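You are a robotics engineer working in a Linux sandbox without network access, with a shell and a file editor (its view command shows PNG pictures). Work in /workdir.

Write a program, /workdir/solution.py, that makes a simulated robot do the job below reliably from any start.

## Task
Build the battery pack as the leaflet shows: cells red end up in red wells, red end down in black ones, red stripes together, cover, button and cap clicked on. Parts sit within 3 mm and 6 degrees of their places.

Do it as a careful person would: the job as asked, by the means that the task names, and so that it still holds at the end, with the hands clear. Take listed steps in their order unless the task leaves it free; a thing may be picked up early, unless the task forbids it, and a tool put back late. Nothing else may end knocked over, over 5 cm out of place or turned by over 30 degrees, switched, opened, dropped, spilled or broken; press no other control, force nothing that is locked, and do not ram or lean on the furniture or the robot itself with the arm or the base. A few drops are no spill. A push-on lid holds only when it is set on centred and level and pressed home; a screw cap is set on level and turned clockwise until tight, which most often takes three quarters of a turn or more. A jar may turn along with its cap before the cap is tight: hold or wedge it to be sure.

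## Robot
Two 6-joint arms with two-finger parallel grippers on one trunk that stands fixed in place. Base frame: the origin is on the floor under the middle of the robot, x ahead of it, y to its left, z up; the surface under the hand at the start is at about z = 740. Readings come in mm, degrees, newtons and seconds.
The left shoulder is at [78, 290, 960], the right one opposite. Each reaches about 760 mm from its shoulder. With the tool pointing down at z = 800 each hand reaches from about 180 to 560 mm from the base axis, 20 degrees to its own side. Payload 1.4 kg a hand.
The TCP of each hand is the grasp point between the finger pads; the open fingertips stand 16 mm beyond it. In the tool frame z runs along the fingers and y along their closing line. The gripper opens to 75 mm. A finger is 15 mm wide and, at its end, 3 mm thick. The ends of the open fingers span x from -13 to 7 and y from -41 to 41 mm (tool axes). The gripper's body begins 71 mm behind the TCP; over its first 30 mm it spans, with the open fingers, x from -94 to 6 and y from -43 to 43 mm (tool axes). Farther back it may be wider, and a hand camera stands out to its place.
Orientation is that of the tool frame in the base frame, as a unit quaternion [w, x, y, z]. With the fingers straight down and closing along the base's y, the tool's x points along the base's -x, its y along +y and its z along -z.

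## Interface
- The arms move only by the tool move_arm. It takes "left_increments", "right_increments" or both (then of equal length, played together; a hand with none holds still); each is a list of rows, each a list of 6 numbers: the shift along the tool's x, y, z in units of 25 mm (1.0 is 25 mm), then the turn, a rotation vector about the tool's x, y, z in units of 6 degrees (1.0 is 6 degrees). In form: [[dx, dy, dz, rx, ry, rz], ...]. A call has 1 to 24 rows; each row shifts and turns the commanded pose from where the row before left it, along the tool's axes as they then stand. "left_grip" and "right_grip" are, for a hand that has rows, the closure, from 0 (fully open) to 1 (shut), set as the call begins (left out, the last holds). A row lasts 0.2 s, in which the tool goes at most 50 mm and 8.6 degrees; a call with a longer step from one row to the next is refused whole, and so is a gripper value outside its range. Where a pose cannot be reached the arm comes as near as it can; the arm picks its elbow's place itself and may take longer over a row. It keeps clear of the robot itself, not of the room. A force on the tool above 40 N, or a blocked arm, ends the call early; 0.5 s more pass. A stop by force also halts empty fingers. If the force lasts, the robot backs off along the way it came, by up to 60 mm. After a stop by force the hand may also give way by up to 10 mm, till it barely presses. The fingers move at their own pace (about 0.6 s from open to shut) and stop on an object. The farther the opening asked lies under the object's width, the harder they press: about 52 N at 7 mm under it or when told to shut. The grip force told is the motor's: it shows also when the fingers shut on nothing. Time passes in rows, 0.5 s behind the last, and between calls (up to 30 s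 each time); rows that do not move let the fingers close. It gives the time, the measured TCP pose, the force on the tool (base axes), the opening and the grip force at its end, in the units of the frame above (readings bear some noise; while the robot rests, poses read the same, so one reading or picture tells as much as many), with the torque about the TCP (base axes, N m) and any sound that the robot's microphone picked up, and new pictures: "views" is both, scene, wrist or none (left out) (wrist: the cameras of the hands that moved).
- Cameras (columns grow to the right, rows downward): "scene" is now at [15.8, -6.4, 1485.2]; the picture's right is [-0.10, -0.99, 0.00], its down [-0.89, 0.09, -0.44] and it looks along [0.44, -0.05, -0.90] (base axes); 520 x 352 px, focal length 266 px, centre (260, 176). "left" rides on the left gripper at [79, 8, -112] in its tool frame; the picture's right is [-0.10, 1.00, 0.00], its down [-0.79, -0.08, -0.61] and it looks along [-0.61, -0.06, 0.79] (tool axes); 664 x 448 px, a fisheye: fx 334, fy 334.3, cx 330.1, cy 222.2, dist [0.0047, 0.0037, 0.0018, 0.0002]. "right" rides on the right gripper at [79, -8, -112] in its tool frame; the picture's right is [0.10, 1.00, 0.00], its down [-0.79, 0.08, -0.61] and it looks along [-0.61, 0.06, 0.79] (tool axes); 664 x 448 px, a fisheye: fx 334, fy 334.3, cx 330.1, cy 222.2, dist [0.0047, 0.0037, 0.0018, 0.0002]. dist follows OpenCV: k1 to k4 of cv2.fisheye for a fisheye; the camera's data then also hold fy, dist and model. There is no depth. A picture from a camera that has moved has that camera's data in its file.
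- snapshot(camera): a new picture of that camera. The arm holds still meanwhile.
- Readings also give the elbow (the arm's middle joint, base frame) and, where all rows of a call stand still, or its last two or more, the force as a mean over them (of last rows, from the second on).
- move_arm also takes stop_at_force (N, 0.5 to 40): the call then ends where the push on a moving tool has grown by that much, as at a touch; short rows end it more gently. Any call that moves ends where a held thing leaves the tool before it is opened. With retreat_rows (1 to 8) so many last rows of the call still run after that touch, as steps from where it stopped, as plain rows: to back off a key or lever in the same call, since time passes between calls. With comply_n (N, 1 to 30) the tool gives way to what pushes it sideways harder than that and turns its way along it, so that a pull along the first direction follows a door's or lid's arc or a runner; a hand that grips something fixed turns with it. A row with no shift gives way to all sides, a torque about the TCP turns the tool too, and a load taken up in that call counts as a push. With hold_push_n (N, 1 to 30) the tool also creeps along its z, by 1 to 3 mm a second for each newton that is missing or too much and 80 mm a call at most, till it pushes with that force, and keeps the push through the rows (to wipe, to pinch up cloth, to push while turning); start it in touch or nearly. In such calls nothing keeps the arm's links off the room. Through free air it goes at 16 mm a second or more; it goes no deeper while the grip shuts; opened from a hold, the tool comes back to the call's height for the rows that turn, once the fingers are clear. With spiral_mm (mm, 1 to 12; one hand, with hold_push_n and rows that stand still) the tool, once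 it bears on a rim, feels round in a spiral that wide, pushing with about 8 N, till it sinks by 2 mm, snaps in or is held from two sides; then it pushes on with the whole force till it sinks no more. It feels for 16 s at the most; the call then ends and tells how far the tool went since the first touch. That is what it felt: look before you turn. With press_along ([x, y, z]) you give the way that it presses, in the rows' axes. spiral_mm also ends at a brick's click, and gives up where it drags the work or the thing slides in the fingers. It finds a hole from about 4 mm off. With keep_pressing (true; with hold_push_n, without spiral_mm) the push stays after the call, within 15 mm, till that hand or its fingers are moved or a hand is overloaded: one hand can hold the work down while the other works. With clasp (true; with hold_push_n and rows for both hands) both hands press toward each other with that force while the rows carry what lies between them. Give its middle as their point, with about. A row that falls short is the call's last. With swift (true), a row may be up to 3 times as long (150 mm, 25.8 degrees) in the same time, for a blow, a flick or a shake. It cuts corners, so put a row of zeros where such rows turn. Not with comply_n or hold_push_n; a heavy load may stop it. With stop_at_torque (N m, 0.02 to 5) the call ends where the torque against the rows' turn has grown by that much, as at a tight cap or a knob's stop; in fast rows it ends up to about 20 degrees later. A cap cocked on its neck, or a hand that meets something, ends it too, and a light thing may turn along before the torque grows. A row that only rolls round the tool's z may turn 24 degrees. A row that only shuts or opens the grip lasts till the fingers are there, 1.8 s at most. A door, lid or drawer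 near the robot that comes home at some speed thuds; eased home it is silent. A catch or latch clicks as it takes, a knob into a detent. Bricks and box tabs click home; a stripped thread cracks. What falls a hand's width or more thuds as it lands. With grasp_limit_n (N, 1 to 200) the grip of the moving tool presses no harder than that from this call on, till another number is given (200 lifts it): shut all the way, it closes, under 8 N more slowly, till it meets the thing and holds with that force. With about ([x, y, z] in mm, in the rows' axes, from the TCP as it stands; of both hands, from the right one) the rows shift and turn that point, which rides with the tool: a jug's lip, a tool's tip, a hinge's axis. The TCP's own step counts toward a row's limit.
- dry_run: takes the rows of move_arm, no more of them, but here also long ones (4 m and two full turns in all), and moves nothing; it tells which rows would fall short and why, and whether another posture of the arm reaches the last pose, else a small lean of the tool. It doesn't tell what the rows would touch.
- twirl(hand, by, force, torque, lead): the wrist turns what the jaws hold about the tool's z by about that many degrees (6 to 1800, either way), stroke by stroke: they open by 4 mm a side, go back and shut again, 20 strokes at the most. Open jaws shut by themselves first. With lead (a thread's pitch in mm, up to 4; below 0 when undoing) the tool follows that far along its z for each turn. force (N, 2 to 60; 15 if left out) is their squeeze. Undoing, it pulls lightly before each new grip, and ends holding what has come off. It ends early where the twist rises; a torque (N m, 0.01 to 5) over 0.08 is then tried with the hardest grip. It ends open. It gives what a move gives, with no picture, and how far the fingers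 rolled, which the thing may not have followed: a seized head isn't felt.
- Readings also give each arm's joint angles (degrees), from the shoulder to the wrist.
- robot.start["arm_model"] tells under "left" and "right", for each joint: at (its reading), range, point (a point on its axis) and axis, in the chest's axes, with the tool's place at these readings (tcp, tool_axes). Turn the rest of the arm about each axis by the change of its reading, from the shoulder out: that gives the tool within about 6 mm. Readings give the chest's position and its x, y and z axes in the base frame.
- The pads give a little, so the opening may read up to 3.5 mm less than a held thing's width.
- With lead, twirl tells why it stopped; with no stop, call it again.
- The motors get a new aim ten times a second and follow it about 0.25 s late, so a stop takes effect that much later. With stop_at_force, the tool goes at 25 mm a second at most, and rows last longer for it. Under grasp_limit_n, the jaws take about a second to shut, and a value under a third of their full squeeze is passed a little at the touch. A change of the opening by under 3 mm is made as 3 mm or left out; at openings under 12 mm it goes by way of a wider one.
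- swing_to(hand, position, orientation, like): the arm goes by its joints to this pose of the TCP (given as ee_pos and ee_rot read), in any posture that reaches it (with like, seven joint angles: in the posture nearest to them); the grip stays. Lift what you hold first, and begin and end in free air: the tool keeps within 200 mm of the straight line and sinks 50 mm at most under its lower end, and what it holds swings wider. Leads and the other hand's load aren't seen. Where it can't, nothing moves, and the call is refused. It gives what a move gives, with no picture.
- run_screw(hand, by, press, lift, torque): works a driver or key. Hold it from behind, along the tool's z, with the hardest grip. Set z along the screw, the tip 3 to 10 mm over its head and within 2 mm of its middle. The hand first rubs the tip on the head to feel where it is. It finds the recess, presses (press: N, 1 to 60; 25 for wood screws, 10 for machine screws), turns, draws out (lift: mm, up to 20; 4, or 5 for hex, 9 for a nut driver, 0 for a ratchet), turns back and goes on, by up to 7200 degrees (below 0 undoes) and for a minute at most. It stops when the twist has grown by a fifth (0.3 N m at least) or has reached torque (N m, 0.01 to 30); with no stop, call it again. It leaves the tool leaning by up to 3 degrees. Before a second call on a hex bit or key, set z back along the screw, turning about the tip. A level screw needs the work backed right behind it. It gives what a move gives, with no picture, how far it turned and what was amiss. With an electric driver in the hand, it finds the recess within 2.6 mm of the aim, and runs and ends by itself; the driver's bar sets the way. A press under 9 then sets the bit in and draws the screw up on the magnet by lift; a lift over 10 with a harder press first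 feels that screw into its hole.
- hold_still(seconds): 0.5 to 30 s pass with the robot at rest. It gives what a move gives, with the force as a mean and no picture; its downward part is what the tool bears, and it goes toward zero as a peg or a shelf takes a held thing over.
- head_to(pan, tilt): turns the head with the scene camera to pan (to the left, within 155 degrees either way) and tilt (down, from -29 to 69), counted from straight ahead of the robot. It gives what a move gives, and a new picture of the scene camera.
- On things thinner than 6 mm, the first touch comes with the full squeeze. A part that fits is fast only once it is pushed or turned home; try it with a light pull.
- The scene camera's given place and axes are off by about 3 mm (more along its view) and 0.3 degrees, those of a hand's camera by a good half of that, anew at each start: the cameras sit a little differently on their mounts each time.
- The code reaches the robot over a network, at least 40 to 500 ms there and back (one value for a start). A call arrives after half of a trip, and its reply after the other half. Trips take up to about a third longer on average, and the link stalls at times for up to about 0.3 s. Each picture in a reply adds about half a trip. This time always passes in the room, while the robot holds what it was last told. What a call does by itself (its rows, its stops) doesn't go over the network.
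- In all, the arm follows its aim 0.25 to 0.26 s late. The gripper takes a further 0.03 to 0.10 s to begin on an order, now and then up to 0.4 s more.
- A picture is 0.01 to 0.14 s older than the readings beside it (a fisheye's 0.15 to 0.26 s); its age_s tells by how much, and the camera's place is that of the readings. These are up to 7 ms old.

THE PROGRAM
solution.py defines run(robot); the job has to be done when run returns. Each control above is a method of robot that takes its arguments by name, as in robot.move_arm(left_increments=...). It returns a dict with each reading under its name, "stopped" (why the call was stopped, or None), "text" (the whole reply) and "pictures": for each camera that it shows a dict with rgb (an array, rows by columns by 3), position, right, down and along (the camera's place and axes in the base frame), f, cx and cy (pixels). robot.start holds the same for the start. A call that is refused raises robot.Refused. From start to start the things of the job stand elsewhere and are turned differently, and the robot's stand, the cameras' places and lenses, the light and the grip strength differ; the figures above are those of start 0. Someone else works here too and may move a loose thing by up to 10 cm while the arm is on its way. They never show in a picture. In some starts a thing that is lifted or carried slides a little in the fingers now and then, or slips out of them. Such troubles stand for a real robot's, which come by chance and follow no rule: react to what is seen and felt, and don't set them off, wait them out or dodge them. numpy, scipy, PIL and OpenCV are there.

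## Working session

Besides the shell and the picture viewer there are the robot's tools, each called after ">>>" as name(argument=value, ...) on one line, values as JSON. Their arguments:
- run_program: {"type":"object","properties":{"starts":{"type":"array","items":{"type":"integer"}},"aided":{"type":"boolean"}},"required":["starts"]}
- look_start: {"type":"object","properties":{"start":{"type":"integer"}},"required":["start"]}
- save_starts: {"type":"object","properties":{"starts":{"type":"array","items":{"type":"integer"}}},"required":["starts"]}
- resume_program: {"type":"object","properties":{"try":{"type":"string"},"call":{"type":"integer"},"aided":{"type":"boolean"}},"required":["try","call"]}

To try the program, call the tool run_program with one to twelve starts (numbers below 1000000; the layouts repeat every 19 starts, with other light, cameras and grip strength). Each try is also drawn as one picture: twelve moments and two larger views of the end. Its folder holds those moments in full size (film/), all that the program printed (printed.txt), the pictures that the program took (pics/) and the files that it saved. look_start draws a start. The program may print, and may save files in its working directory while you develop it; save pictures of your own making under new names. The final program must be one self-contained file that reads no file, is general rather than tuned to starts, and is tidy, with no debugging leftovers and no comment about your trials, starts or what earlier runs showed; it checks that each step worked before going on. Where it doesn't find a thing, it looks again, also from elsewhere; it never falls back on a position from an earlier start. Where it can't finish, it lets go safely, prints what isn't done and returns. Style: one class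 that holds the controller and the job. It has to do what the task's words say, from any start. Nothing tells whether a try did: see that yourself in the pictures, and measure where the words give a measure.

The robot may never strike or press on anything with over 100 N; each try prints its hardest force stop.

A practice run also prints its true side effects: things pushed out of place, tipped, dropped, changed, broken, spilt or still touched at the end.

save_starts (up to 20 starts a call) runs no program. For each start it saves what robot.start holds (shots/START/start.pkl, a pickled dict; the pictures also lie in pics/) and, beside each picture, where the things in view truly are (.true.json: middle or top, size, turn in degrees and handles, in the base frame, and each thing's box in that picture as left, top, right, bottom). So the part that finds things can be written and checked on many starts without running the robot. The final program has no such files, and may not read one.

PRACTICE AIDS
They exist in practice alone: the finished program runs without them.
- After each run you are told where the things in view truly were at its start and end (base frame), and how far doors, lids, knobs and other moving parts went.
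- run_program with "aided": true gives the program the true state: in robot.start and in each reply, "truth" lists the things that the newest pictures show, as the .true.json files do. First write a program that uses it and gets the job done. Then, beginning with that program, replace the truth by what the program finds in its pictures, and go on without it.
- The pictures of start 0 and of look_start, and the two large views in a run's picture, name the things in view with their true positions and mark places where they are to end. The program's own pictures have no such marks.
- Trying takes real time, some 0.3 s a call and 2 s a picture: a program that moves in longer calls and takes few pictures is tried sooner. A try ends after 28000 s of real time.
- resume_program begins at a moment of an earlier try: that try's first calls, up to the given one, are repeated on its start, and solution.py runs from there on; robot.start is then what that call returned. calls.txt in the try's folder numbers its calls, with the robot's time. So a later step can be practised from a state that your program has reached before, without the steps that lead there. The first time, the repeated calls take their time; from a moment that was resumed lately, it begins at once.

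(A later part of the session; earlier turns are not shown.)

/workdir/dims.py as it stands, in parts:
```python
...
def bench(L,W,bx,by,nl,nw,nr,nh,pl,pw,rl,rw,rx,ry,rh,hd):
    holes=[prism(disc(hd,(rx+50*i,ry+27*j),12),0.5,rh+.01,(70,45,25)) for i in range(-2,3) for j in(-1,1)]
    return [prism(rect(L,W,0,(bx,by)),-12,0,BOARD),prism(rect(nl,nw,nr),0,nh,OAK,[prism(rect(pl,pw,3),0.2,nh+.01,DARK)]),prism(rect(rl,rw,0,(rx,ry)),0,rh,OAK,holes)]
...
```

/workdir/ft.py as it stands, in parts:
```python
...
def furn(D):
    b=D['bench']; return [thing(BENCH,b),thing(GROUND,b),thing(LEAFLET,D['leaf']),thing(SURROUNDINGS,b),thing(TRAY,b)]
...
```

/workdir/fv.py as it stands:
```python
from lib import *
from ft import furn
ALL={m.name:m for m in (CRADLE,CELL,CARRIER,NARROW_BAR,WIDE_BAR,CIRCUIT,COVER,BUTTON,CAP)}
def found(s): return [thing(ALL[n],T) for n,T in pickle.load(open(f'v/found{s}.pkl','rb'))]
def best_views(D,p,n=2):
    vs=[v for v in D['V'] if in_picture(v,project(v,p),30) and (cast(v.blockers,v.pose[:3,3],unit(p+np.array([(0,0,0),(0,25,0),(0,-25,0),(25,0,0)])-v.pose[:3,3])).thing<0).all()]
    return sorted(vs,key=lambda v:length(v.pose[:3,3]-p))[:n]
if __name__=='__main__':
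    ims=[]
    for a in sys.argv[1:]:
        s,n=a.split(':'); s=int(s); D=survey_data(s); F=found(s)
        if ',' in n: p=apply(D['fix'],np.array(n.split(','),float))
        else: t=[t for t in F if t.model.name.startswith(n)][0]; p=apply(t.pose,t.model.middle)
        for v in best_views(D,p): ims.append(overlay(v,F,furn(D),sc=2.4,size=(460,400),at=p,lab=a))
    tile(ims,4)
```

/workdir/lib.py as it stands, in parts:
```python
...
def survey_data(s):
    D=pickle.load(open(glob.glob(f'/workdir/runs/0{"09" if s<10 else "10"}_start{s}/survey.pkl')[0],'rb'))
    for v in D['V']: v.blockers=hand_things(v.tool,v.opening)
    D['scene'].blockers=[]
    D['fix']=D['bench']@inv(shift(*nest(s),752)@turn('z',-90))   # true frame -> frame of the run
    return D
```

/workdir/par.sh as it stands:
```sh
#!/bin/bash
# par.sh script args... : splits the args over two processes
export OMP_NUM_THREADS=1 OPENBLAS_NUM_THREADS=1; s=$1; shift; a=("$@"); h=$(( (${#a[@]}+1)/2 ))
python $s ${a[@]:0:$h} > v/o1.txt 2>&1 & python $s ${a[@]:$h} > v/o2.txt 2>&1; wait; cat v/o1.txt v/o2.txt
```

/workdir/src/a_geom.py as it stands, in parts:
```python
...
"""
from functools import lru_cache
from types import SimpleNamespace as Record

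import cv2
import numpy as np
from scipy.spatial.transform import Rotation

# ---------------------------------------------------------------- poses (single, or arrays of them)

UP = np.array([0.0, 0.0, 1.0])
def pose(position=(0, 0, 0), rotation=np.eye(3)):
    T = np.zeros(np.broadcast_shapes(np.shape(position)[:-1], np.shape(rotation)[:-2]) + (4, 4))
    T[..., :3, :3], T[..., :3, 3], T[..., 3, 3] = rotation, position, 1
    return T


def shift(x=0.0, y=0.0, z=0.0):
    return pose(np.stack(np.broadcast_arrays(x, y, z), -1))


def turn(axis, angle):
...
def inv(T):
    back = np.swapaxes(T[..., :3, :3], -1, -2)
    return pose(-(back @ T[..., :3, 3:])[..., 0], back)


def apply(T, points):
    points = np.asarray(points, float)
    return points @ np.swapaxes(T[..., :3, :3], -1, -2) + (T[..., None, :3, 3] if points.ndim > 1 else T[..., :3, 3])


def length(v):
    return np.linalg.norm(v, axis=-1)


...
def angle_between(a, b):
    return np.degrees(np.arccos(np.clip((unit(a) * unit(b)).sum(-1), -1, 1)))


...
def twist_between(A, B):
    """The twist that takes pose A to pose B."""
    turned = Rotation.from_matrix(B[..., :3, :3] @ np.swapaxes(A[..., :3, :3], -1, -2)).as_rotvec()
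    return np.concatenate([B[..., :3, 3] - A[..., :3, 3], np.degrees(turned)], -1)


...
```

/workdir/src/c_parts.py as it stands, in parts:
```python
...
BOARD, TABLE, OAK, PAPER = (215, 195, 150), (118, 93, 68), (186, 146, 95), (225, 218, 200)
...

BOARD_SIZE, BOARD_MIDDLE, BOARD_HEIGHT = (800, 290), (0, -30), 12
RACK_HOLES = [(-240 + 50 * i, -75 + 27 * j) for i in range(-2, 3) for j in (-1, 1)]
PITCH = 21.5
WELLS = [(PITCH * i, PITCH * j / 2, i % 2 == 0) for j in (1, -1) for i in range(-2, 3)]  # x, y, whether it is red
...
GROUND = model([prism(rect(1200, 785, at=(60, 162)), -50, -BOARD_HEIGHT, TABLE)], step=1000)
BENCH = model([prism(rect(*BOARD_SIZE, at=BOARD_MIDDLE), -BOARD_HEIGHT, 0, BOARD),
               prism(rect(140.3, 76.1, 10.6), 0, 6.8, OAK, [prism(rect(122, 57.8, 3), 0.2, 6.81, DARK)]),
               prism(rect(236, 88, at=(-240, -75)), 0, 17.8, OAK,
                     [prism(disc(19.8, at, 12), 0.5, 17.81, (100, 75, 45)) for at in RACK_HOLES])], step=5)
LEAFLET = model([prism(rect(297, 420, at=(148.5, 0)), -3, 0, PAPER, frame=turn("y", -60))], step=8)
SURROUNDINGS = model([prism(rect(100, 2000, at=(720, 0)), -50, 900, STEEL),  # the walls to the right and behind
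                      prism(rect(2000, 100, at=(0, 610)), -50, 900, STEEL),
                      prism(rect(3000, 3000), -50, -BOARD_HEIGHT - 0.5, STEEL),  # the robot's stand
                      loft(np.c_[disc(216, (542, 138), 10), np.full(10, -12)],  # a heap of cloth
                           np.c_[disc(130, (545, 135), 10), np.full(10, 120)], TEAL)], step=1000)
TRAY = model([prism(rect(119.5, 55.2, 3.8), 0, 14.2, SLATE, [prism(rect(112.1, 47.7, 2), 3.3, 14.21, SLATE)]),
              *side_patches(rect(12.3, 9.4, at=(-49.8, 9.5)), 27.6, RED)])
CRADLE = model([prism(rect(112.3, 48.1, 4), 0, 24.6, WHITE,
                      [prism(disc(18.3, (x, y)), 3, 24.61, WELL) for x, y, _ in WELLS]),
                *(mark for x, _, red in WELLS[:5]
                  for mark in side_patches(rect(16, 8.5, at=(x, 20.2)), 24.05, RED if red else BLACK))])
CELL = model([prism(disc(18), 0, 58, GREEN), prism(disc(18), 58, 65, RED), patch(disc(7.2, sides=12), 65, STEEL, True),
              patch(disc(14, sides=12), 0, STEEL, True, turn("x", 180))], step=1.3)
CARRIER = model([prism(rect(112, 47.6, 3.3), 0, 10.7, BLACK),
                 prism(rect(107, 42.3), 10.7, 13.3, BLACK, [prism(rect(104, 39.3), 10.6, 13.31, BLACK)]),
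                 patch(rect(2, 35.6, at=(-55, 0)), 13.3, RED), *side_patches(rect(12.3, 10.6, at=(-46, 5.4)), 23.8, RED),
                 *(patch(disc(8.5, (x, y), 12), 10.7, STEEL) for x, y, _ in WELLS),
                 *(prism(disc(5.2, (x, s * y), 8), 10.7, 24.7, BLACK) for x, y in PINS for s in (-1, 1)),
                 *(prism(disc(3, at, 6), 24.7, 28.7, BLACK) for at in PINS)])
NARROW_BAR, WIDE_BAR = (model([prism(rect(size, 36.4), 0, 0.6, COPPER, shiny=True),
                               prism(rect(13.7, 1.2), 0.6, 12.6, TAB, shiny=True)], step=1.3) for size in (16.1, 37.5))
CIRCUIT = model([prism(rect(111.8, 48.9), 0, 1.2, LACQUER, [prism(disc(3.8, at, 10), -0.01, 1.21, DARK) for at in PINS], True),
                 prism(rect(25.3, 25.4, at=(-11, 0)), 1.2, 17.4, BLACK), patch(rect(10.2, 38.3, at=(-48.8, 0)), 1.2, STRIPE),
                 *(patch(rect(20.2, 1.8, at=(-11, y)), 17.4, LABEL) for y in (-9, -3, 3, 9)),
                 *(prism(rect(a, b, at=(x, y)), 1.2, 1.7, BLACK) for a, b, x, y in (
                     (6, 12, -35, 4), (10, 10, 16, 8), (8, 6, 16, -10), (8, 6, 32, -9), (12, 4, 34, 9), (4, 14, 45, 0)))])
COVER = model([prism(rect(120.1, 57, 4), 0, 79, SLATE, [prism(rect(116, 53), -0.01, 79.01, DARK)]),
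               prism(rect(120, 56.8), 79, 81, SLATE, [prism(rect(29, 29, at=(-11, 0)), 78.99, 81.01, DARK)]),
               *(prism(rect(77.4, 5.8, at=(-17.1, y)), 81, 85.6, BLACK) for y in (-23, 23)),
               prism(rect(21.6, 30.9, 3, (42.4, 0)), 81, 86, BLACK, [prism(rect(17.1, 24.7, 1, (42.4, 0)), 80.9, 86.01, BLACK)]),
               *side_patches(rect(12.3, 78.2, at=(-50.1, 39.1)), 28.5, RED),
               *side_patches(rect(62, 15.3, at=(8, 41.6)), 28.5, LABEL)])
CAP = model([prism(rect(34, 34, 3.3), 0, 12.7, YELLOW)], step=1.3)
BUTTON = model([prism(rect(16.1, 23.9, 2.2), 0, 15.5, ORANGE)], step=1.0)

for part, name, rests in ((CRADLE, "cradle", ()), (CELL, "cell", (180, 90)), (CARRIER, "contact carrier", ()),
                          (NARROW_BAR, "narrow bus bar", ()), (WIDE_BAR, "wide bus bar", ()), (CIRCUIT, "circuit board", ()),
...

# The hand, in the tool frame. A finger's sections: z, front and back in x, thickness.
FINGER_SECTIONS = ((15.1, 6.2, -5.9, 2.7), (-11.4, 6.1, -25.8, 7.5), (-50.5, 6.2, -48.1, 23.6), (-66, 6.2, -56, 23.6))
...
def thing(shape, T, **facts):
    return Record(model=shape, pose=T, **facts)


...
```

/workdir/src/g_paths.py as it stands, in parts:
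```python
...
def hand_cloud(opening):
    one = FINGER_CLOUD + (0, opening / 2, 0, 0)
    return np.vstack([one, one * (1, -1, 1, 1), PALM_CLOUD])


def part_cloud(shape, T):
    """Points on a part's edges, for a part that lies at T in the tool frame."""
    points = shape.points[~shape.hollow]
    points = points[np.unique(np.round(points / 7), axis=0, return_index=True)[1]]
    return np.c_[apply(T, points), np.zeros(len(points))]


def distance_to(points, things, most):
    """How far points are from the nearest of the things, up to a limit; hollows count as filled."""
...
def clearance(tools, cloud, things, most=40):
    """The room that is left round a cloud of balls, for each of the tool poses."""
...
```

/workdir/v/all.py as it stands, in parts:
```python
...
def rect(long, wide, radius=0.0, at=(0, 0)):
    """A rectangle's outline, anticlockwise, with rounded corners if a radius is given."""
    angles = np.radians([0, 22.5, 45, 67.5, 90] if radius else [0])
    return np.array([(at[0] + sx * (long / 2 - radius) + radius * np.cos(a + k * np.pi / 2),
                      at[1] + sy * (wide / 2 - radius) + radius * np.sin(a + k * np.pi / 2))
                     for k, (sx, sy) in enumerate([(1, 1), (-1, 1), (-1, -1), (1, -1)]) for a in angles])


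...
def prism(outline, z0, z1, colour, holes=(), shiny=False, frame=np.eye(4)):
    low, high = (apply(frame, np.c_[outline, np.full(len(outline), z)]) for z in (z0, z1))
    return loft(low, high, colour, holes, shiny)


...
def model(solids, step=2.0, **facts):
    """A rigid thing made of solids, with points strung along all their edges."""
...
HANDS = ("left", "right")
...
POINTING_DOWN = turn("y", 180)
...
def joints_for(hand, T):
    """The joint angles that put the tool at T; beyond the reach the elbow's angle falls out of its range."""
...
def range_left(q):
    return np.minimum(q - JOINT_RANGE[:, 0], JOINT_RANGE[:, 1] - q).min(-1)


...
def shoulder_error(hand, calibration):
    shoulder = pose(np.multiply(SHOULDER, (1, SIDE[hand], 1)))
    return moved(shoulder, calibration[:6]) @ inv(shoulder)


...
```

View /workdir/v/a.png

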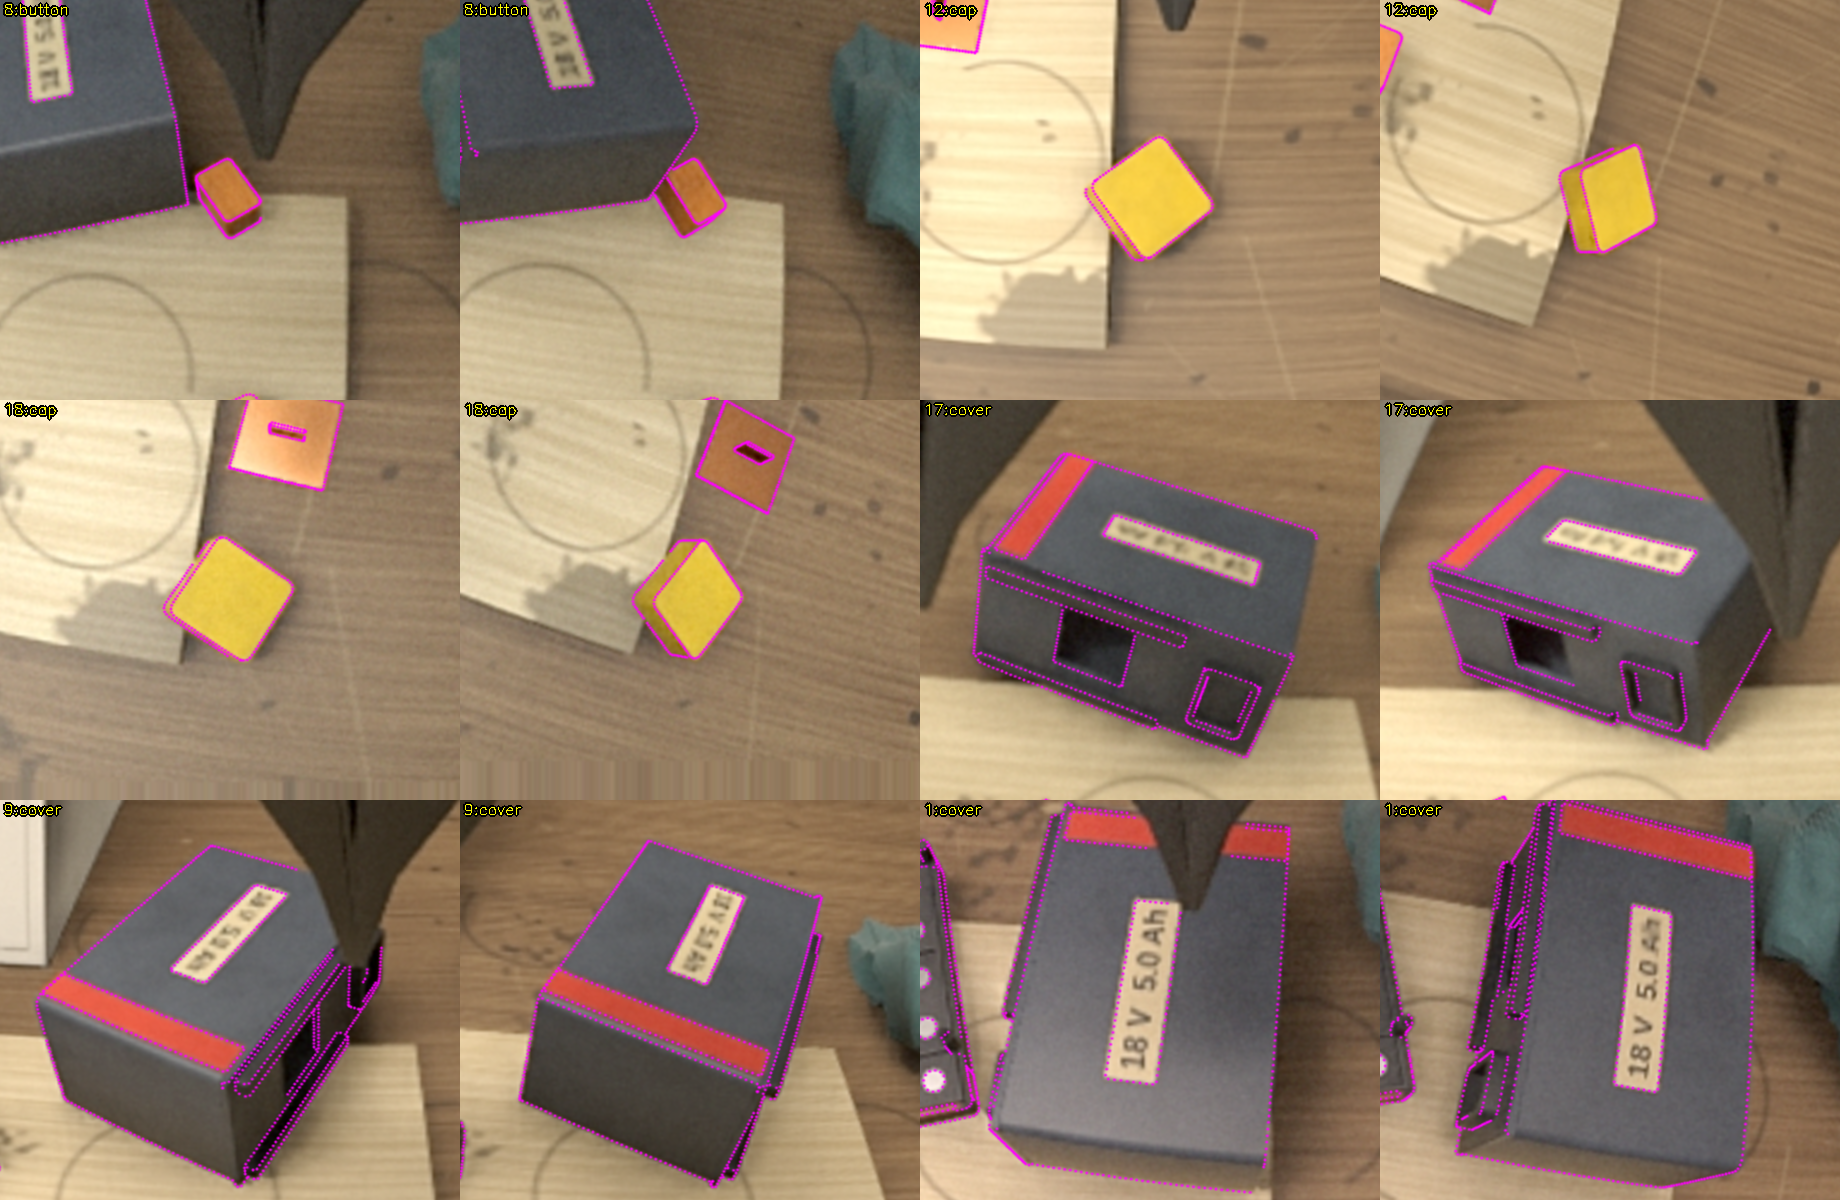

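```bash
cd /workdir; python - <<'E'
p='/workdir/src/c_parts.py'; s=open(p).read()
a=s.index('for part, name, rests in'); b=s.index('# The hand, in the tool frame.')
s=s[:a]+s[b:]
s=s.replace("\nBOARD_SIZE, BOARD_MIDDLE","\nBOARD_SIZE, BOARD_MIDDLE")
open(p,'w').write(s)
E
cat > src/h_plan.py <<'E'
# ---------------------------------------------------------------- ways to hold the parts

TIP = FINGER_SECTIONS[0][0]
LEANS = range(-45, 46, 15)
BACK_OFF = 50  # the fingers come and go in a straight line from this far back


def pinches(site, width, bite, leans=LEANS, cost=0.0, gap=14):
    """Grasps that close along the site's y and come down its z, or lean; the tips end `bite` below the site."""
    grasps = []
    for lean in leans:
        beyond = (bite - 6 * abs(np.sin(np.radians(lean)))) / np.cos(np.radians(lean)) if abs(lean) < 40 else bite - 2.5
        grasps += [Record(pose=site @ turn("y", lean) @ POINTING_DOWN @ turn("z", flip) @ shift(z=beyond - TIP),
                          width=width, opening=min(width + gap, 75), cost=cost + (lean / 30) ** 2) for flip in (0, 180)]
    return grasps


def all_round(middle, long, width, high, bite, cost=1.0):
    """Grasps across the width of a box, at its sides and its corners."""
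    grasps = []
    for quarter, (a, b) in enumerate([(long, high), (high, long)] * 2):
        x, z, side = max(a / 2 - bite, 0), max(b / 2 - bite, 0), middle @ turn("y", 90 * quarter)
        grasps += pinches(side @ shift(z=z), width, bite, (-30, 0, 30), cost)
        grasps += pinches(side @ shift(x, 0, z) @ turn("y", 45), width, bite / 1.4, (-10, 0, 10), cost + 1)
    return grasps


def all_ways(middle, size, bite):
    """Grasps of a box across each of its widths that the jaws can span."""
    axes = ((turn("z", 90), (1, 0, 2)), (np.eye(4), (0, 1, 2)), (turn("x", 90), (0, 2, 1)))
    return [grasp for frame, order in axes if size[order[1]] < 62
            for grasp in all_round(middle @ frame, *np.take(size, order), bite)]


def lying_cover_grasps():
    """The cover on its side is too wide for the jaws: they take an end wall, or the part between it and the window."""
    grasps = []
    for s in (1, -1):
        grasps += pinches(shift(-42.75, -2 * s, 75) @ turn("x", -45 * s) @ turn("z", 90), 34.5, 5, (-15, 0, 15), 1.5, 16)
        for end in (59, -59):
            grasps += pinches(shift(end, 0, 8) @ turn("x", -135 * s) @ turn("z", 90), 2, 7, (-15, 0, 15), 1.5, 20)
    return grasps


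def describe(part, name, symmetry, grasps, usual=(), odd=(), lookalikes=()):
    """Adds what the finder and the planner know of a part. Its rests are upright, the usual others, and odd ones."""
    part.name, part.grasps, part.turns = name, grasps, turn("z", np.arange(symmetry) * 360 / symmetry)
    part.rests, part.odd_rests, part.lookalikes = [np.eye(4), *usual], list(odd), [np.eye(4), *lookalikes]


FLIPPED, SIDES, ENDS = turn("x", 180), turn("x", np.array([90, -90])), turn("y", np.array([90, -90]))
describe(CRADLE, "cradle", 2, [g for x in (0, -21.5, 21.5) for g in pinches(shift(x, 0, 19.5), 48, 5, cost=abs(x) / 40)]
         + all_ways(shift(z=12.3), (112, 48, 24.6), 6), odd=(FLIPPED, SIDES[0], ENDS[0]))
describe(CELL, "cell", 24, [g for end in (shift(z=59.5), shift(z=5.5) @ FLIPPED) for g in pinches(end, 18, 5.5, range(0, 31, 15))]
         + [g for end in (shift(z=57), shift(z=8) @ FLIPPED) for g in pinches(end, 18, 5.5, (45, 55))], usual=(FLIPPED, SIDES[0]))
describe(CARRIER, "contact carrier", 1, [g for x in (0, 22) for g in pinches(shift(x, 0, 6.5), 47.6, 4, cost=x / 40)]
         + all_round(shift(z=5.3), 112, 47.6, 10.7, 4.5), odd=(FLIPPED, *SIDES, *ENDS))
for bar, bar_name in ((NARROW_BAR, "narrow bus bar"), (WIDE_BAR, "wide bus bar")):
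    describe(bar, bar_name, 2, pinches(shift(z=8), 1.2, 4.5), lookalikes=[turn("z", 90)] * (bar is WIDE_BAR))
describe(CIRCUIT, "circuit board", 1, [g for a in (0, 90) for g in pinches(shift(-11, 0, 11.5) @ turn("z", a), 25.3, 5.5)],
         odd=(FLIPPED,))
describe(COVER, "cover", 1, [g for x in (0, -25, 25) for g in pinches(shift(x, 0, 68), 57, 10, cost=abs(x) / 40, gap=18)]
         + all_round(shift(z=40.5), 120, 57, 81, 13) + lying_cover_grasps(), usual=SIDES, odd=(FLIPPED, *ENDS),
         lookalikes=[shift(z=81) @ FLIPPED])
describe(BUTTON, "button", 2, pinches(shift(z=11.5), 23.9, 4) + pinches(shift(z=11.5) @ turn("z", 90), 16.1, 4)
         + all_ways(shift(z=7.7), (16.1, 23.9, 15.5), 4), odd=(SIDES[0],))
describe(CAP, "cap", 4, pinches(shift(z=9), 34, 3.7) + all_ways(shift(z=6.3), (34, 34, 12.7), 4), odd=(SIDES[0],))


def seat(part, x=0.0, y=0.0, z=0.0, rise=15.0, drop=0.0, press=None, flipped=False):
    """A part's place in the pack: how far it must rise to come free, how far it may drop, where it is pressed."""
    return Record(part=part, place=shift(x, y, z + 65 * flipped) @ turn("x", 180 * flipped), rise=rise, drop=drop, press=press)


SEATS = [seat(CRADLE, z=3.3, rise=11),
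         *(seat(CELL, x, y, 6.2, rise=21.7, drop=12.5, flipped=not red) for x, y, red in WELLS),
         seat(CARRIER, z=63, rise=8.2),
         seat(NARROW_BAR, -43, z=73.7, rise=2.6), seat(WIDE_BAR, -10.75, z=73.7, rise=2.6), seat(WIDE_BAR, 32.25, z=73.7, rise=2.6),
         seat(CIRCUIT, z=87.7, rise=4),
         seat(COVER, z=14.2, rise=76, press=(17, 0, 81)),
         seat(BUTTON, 42.4, z=95.2, rise=5, press=(0, 0, 15.5)),
         seat(CAP, -11, z=95.2, rise=10, press=(0, 0, 12.7))]


# ---------------------------------------------------------------- choosing hands, grasps and stops

STOP_COST = 7.0
HOVER = 14.0


def free_spots(bench, things, radius, count=12):
    """Well spread places on the board with most room round them."""
    half = np.divide(BOARD_SIZE, 2) - 0.75 * radius - 8
    grid = np.stack(np.meshgrid(np.arange(-half[0], half[0], 12), np.arange(-half[1], half[1], 12)), -1).reshape(-1, 2)
    points = apply(bench, np.c_[grid + BOARD_MIDDLE, np.zeros(len(grid))])
    others = [t for t in things if t.model is not GROUND and t.model is not BENCH]
    room = distance_to(points + 10 * UP, others + [thing(FIXTURES, bench)], radius + 60) - radius
    room -= np.maximum(0, abs(points[:, 1]) - 250) / 4 + abs(points[:, 0] - 370) / 30
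    spots = []
    while len(spots) < count and room.max() > -0.3 * radius - 5:
        spots.append(points[room.argmax()])
        room[length(points - spots[-1]) < 60] = -np.inf
    return spots


def resting_places(shape, spots):
    """The ways to set a part down at some spots, with how unwelcome each is."""
    places, costs = [], []
    for k, rest in enumerate(shape.rests + shape.odd_rests):
        corners = apply(rest, shape.corners)
        low, size = corners.min(0), np.ptp(corners, axis=0)
        upright = abs(rest[2, 2]) > 0.9
        for yaw in range(0, 360 // len(shape.turns) if upright else 360, 20):
            places += [pose(spot) @ turn("z", yaw) @ pose(-low - size * (0.5, 0.5, 0)) @ rest for spot in spots]
            costs += [0.5 * size[2] / size[:2].min() + 2 * (k >= len(shape.rests)) + 6 * (shape is CELL and not upright)] * len(spots)
    return np.reshape(places, (-1, 4, 4)), np.array(costs)


def posture_cost(hand, calibration, tools, rise):
    """How awkward it is to come to tool poses in a straight line, and to rise from them; infinite out of reach."""
    stages = np.stack([tools, tools @ shift(z=-BACK_OFF), pose(np.multiply.outer(rise, UP)) @ tools])
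    q = joints_for(hand, inv(shoulder_error(hand, calibration)) @ stages) - calibration[6:12]
    left = range_left(q).min(0)
    cost = 3 * np.exp(-left / 5) + ((q[0, ..., 4] - 90) / 45) ** 2 + (q[0, ..., 5] / 110) ** 2
    return np.where(left > 3, cost, np.inf)


def crowding_cost(tools, opening, things, least):
    """How near the open hand comes to things on its straight way to tool poses; infinite where it would touch."""
    floor = [t for t in things if t.model in FLOORS]
    stages, cloud = tools[:, None] @ shift(z=-np.array([0, 15, BACK_OFF])), hand_cloud(opening)
    room = clearance(stages, cloud, [t for t in things if t.model not in FLOORS], 14).min(1)
    floor_room = clearance(tools, cloud, floor, 14)
    return np.where((room > least) & (floor_room > 0), 8 * np.exp(-(room - least) / 3) + 2 * np.exp(-floor_room / 2), np.inf)


def plan_moves(part, goal, things, bench, calibrations, barred=()):
    """The cheapest chain of moves that brings a loose part to its seat, or None.

    Each move names a hand, a grasp, the part's pose as it is taken and as it is let go. Between two moves the
    part rests on the board. Costs for each place, turn of the part, hand and grasp are spread by value iteration;
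    the room at a stop is only checked once a chain uses it. barred lists tool poses that have failed.
    """
    shape, grasps = part.model, part.model.grasps
    in_part, own = np.array([g.pose for g in grasps]), np.array([g.cost for g in grasps])
    stops, stop_costs = resting_places(shape, free_spots(bench, things, np.hypot(*shape.high[:2])))
    places = np.vstack([[part.pose, goal.pose], stops])
    rises = np.r_[25, goal.rise + HOVER, np.full(len(stops), 25)]
    costs = np.full((len(places), len(shape.turns), 2, len(grasps)), np.inf)
    outline = np.array([apply(g.pose, hand_cloud(g.opening)[OUTLINE, :3]) for g in grasps])
    checked = np.zeros(costs.shape, bool)

    def tools_at(place, turned, grasp):
        return places[place] @ shape.turns[turned] @ in_part[grasp]

    def weigh(some):
        ups = (places[some, None] @ shape.turns)[..., 2, :]
        lowest = (np.einsum("ptc,gnc->ptgn", ups[..., :3], outline) - hand_cloud(0)[OUTLINE, 3]).min(-1) + ups[..., 3:]
        place, turned, grasp = np.nonzero(lowest > bench[2, 3] - np.where(some < 2, BOARD_HEIGHT, 0)[:, None, None])
        tools = tools_at(some[place], turned, grasp)
        for h, hand in enumerate(HANDS):
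            cost = posture_cost(hand, calibrations[hand], tools, rises[some[place]]) + own[grasp] / 2
            for tool in (tool for name, tool in barred if name == hand):
                cost += 6 * (length(twist_between(tools, tool) / [15, 15, 15, 12, 12, 12]) < 1)
            costs[some[place], turned, h, grasp] = cost

    def check(place, grasp):
        turned = np.flatnonzero(np.isfinite(costs[place, :, :, grasp]).any(1))
        opening = grasps[grasp].opening if place != 1 else grasps[grasp].width + 8
        extra = crowding_cost(tools_at(place, turned, grasp), opening, things, 1.5 if place != 1 else -1)
        costs[place, turned, :, grasp] += extra[:, None]
        checked[place, :, :, grasp] = True
        if place > 1 and clearance(places[place], part_cloud(shape, shift(z=0)) , [t for t in things if t.model not in FLOORS]
                                   + [thing(FIXTURES, bench)]) < 10:
            costs[place] = np.inf

    def cheapest():
        best, to_go, chains = costs.min(1), np.r_[np.inf, 0, np.full(len(stops), np.inf)], []
        for _ in range(4):
            holding = best + to_go[:, None, None]
            taking = (best + holding.min(0)).reshape(len(places), -1)
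            chains.append((holding.argmin(0), taking.argmin(1), taking[0].min()))
            to_go = np.r_[np.inf, np.inf, taking[2:].min(1) + STOP_COST + stop_costs]
        count = int(np.argmin([total for _, _, total in chains]))
        place, chain = 0, []
        for target, choice, _ in chains[count::-1]:
            h, grasp = divmod(choice[place], len(grasps))
            chain.append((place, target[h, grasp], h, grasp))
            place = target[h, grasp]
        return chain, chains[count][2]

    weigh(np.arange(2))
    with_stops = False
    while True:
        chain, total = cheapest()
        fresh = {(place, grasp) for *ends, _, grasp in chain for place in ends if not checked[place, 0, 0, grasp]}
        if np.isfinite(total) and fresh:
            for entry in fresh:
                check(*entry)
        elif total > STOP_COST + 3 and len(stops) and not with_stops:
            with_stops = True
            for some in np.array_split(np.arange(2, len(places)), 1 + costs.size // 30000):
                weigh(some)
        else:
            break
    if not np.isfinite(total):
        return None
    return [Record(hand=HANDS[h], grasp=grasps[grasp], seats=last == 1, cost=total,
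                   taken=places[first] @ shape.turns[costs[first, :, h, grasp].argmin()],
                   left=places[last] @ shape.turns[costs[last, :, h, grasp].argmin()]) for first, last, h, grasp in chain]


E
python - <<'E'
p='/workdir/src/c_parts.py'; s=open(p).read()
s=s.replace('''LEAFLET = model''','''FIXTURES = model([*BENCH.solids[1:], prism(rect(112, 49, at=(165, -115)), 0, 9, OAK)], step=1000)
LEAFLET = model''',1)
s=s.replace('''TRAY = model''','''FLOORS = (GROUND, BENCH, SURROUNDINGS)
TRAY = model''',1)
open(p,'w').write(s)
p='/workdir/src/g_paths.py'; s=open(p).read()
s=s.replace('''def part_cloud''','''OUTLINE = ConvexHull(hand_cloud(40)[:, :3] + np.outer(hand_cloud(40)[:, 3], (0, 0, 1))).vertices


def part_cloud''',1)
open(p,'w').write(s)
p='/workdir/src/a_geom.py'; s=open(p).read()
s=s.replace("from scipy.spatial.transform","from scipy.spatial import ConvexHull\nfrom scipy.spatial.transform").replace("from functools import lru_cache\nfrom types import SimpleNamespace as Record\n\n","")
s=s.replace('''# ---------------------------------------------------------------- poses''','''
class Record:
    """A bundle of named values."""

    def __init__(self, **values):
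        vars(self).update(values)


# ---------------------------------------------------------------- poses''',1)
open(p,'w').write(s)
E
cat > pt.py <<'E'
from fv import *
if __name__=='__main__':
  for s in map(int,sys.argv[1:]):
    D=survey_data(s); loose=found(s); b=D['bench']; fur=furn(D); pack=[]; cal={h:D['arms'][h][0] for h in HANDS}; out=[]; t0=time.time(); tm=0
    for st in SEATS:
        T=b@st.place; c=[t for t in loose if t.model is st.part]
        part=min(c,key=lambda t:angle_between(t.pose[:3,2],T[:3,2])//45*1000+length(t.pose[:3,3]-T[:3,3]))
        t1=time.time(); loose.remove(part)
        plan=plan_moves(part,Record(pose=shift(z=st.drop)@T,rise=st.rise-st.drop),fur+pack+loose,b,cal); tm=max(tm,time.time()-t1)
        pack.append(thing(st.part,T))
        def d(m):
            a,z=(angle_between((P@m.grasp.pose)[:3,2],-UP) for P in (m.taken,m.left))
            return m.hand[0]+('%.0f'%z if abs(a-z)<5 else '%.0f>%.0f'%(a,z))+('w%.0f'%m.grasp.width if st.part is COVER else '')
        out.append((st.part.name[:3]+':' if st.part is not CELL else '')+('NONE' if plan is None else '+'.join(map(d,plan))+('(%.0f)'%plan[0].cost if plan[0].cost>7 else '')))
    print(s,'%.0fs max %.1f'%(time.time()-t0,tm),' '.join(out),flush=True)
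E
./par.sh pt.py $(seq 0 18)
```

```text
0 2s max 0.2 cra:l15 l15 l15 l15 l15 l15 l15 r30 l15 l15 l15 con:r35(10) nar:r0 wid:r15(8) wid:r0(8) cir:r0 cov:r0w57 but:r0 cap:r0
1 1s max 0.2 cra:l16>0 l0 l0 l0 l15 l15 l15 l15 l15 l15 l15 con:NONE nar:r15 wid:r15 wid:r15(7) cir:l15 cov:NONE but:r15 cap:r15
Traceback (most recent call last):
  File "/workdir/pt.py", line 9, in <module>
    plan=plan_moves(part,Record(pose=shift(z=st.drop)@T,rise=st.rise-st.drop),fur+pack+loose,b,cal); tm=max(tm,time.time()-t1)
  File "/workdir/v/all.py", line 1177, in plan_moves
    check(*entry)
    ~~~~~^^^^^^^^
  File "/workdir/v/all.py", line 1148, in check
    extra = crowding_cost(tools_at(place, turned, grasp), opening, things, 1.5 if place != 1 else -1)
  File "/workdir/v/all.py", line 1110, in crowding_cost
    room = clearance(stages, cloud, [t for t in things if t.model not in FLOORS], 14).min(1)
           ~~~~~~~~~^^^^^^^^^^^^^^^^^^^^^^^^^^^^^^^^^^^^^^^^^^^^^^^^^^^^^^^^^^^^^^^^^
  File "/workdir/v/all.py", line 914, in clearance
    gap[..., group] = distance_to(some.reshape(-1, 3), things, most + cloud[group, 3].max()).reshape(some.shape[:-1])
                      ~~~~~~~~~~~^^^^^^^^^^^^^^^^^^^^^^^^^^^^^^^^^^^^^^^^^^^^^^^^^^^^^^^^^^^
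  File "/workdir/v/all.py", line 895, in distance_to
    gap, low, high = np.full(len(points), float(most)), points.min(0), points.max(0)
                                                        ~~~~~~~~~~^^^
ValueError: zero-size array to reduction operation minimum which has no identity
Traceback (most recent call last):
  File "/workdir/pt.py", line 9, in <module>
    plan=plan_moves(part,Record(pose=shift(z=st.drop)@T,rise=st.rise-st.drop),fur+pack+loose,b,cal); tm=max(tm,time.time()-t1)
  File "/workdir/v/all.py", line 1177, in plan_moves
    check(*entry)
    ~~~~~^^^^^^^^
  File "/workdir/v/all.py", line 1148, in check
    extra = crowding_cost(tools_at(place, turned, grasp), opening, things, 1.5 if place != 1 else -1)
  File "/workdir/v/all.py", line 1110, in crowding_cost
    room = clearance(stages, cloud, [t for t in things if t.model not in FLOORS], 14).min(1)
           ~~~~~~~~~^^^^^^^^^^^^^^^^^^^^^^^^^^^^^^^^^^^^^^^^^^^^^^^^^^^^^^^^^^^^^^^^^
  File "/workdir/v/all.py", line 914, in clearance
    gap[..., group] = distance_to(some.reshape(-1, 3), things, most + cloud[group, 3].max()).reshape(some.shape[:-1])
                      ~~~~~~~~~~~^^^^^^^^^^^^^^^^^^^^^^^^^^^^^^^^^^^^^^^^^^^^^^^^^^^^^^^^^^^
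  File "/workdir/v/all.py", line 895, in distance_to
    gap, low, high = np.full(len(points), float(most)), points.min(0), points.max(0)
                                                        ~~~~~~~~~~^^^
ValueError: zero-size array to reduction operation minimum which has no identity
```

```bash
cd /workdir; ls; wc -l src/*.py dev/*.py
```

```text
004_start12_V.pkl
004_start12_W.pkl
004_start5_V.pkl
004_start5_W.pkl
W.pkl
__pycache__
ba.py
build.sh
cal.py
cal2.py
crop.py
dev
dims.json
dims.py
em.py
explib.py
fing.py
ft.py
fv.py
joint.py
kin.py
leaf.py
lib.py
m.py
meas.py
par.sh
pics
pt.py
rect.py
runs
shots
solution.py
src
st.py
start0
t.py
top.py
top2.py
tri.py
truth.py
v
   96 src/a_geom.py
  125 src/b_solid.py
   80 src/c_parts.py
  205 src/d_vision.py
  108 src/e_arm.py
  243 src/f_find.py
  121 src/g_paths.py
  212 src/h_plan.py
  186 src/k_robot.py
   17 dev/survey.py
 1393 total
```

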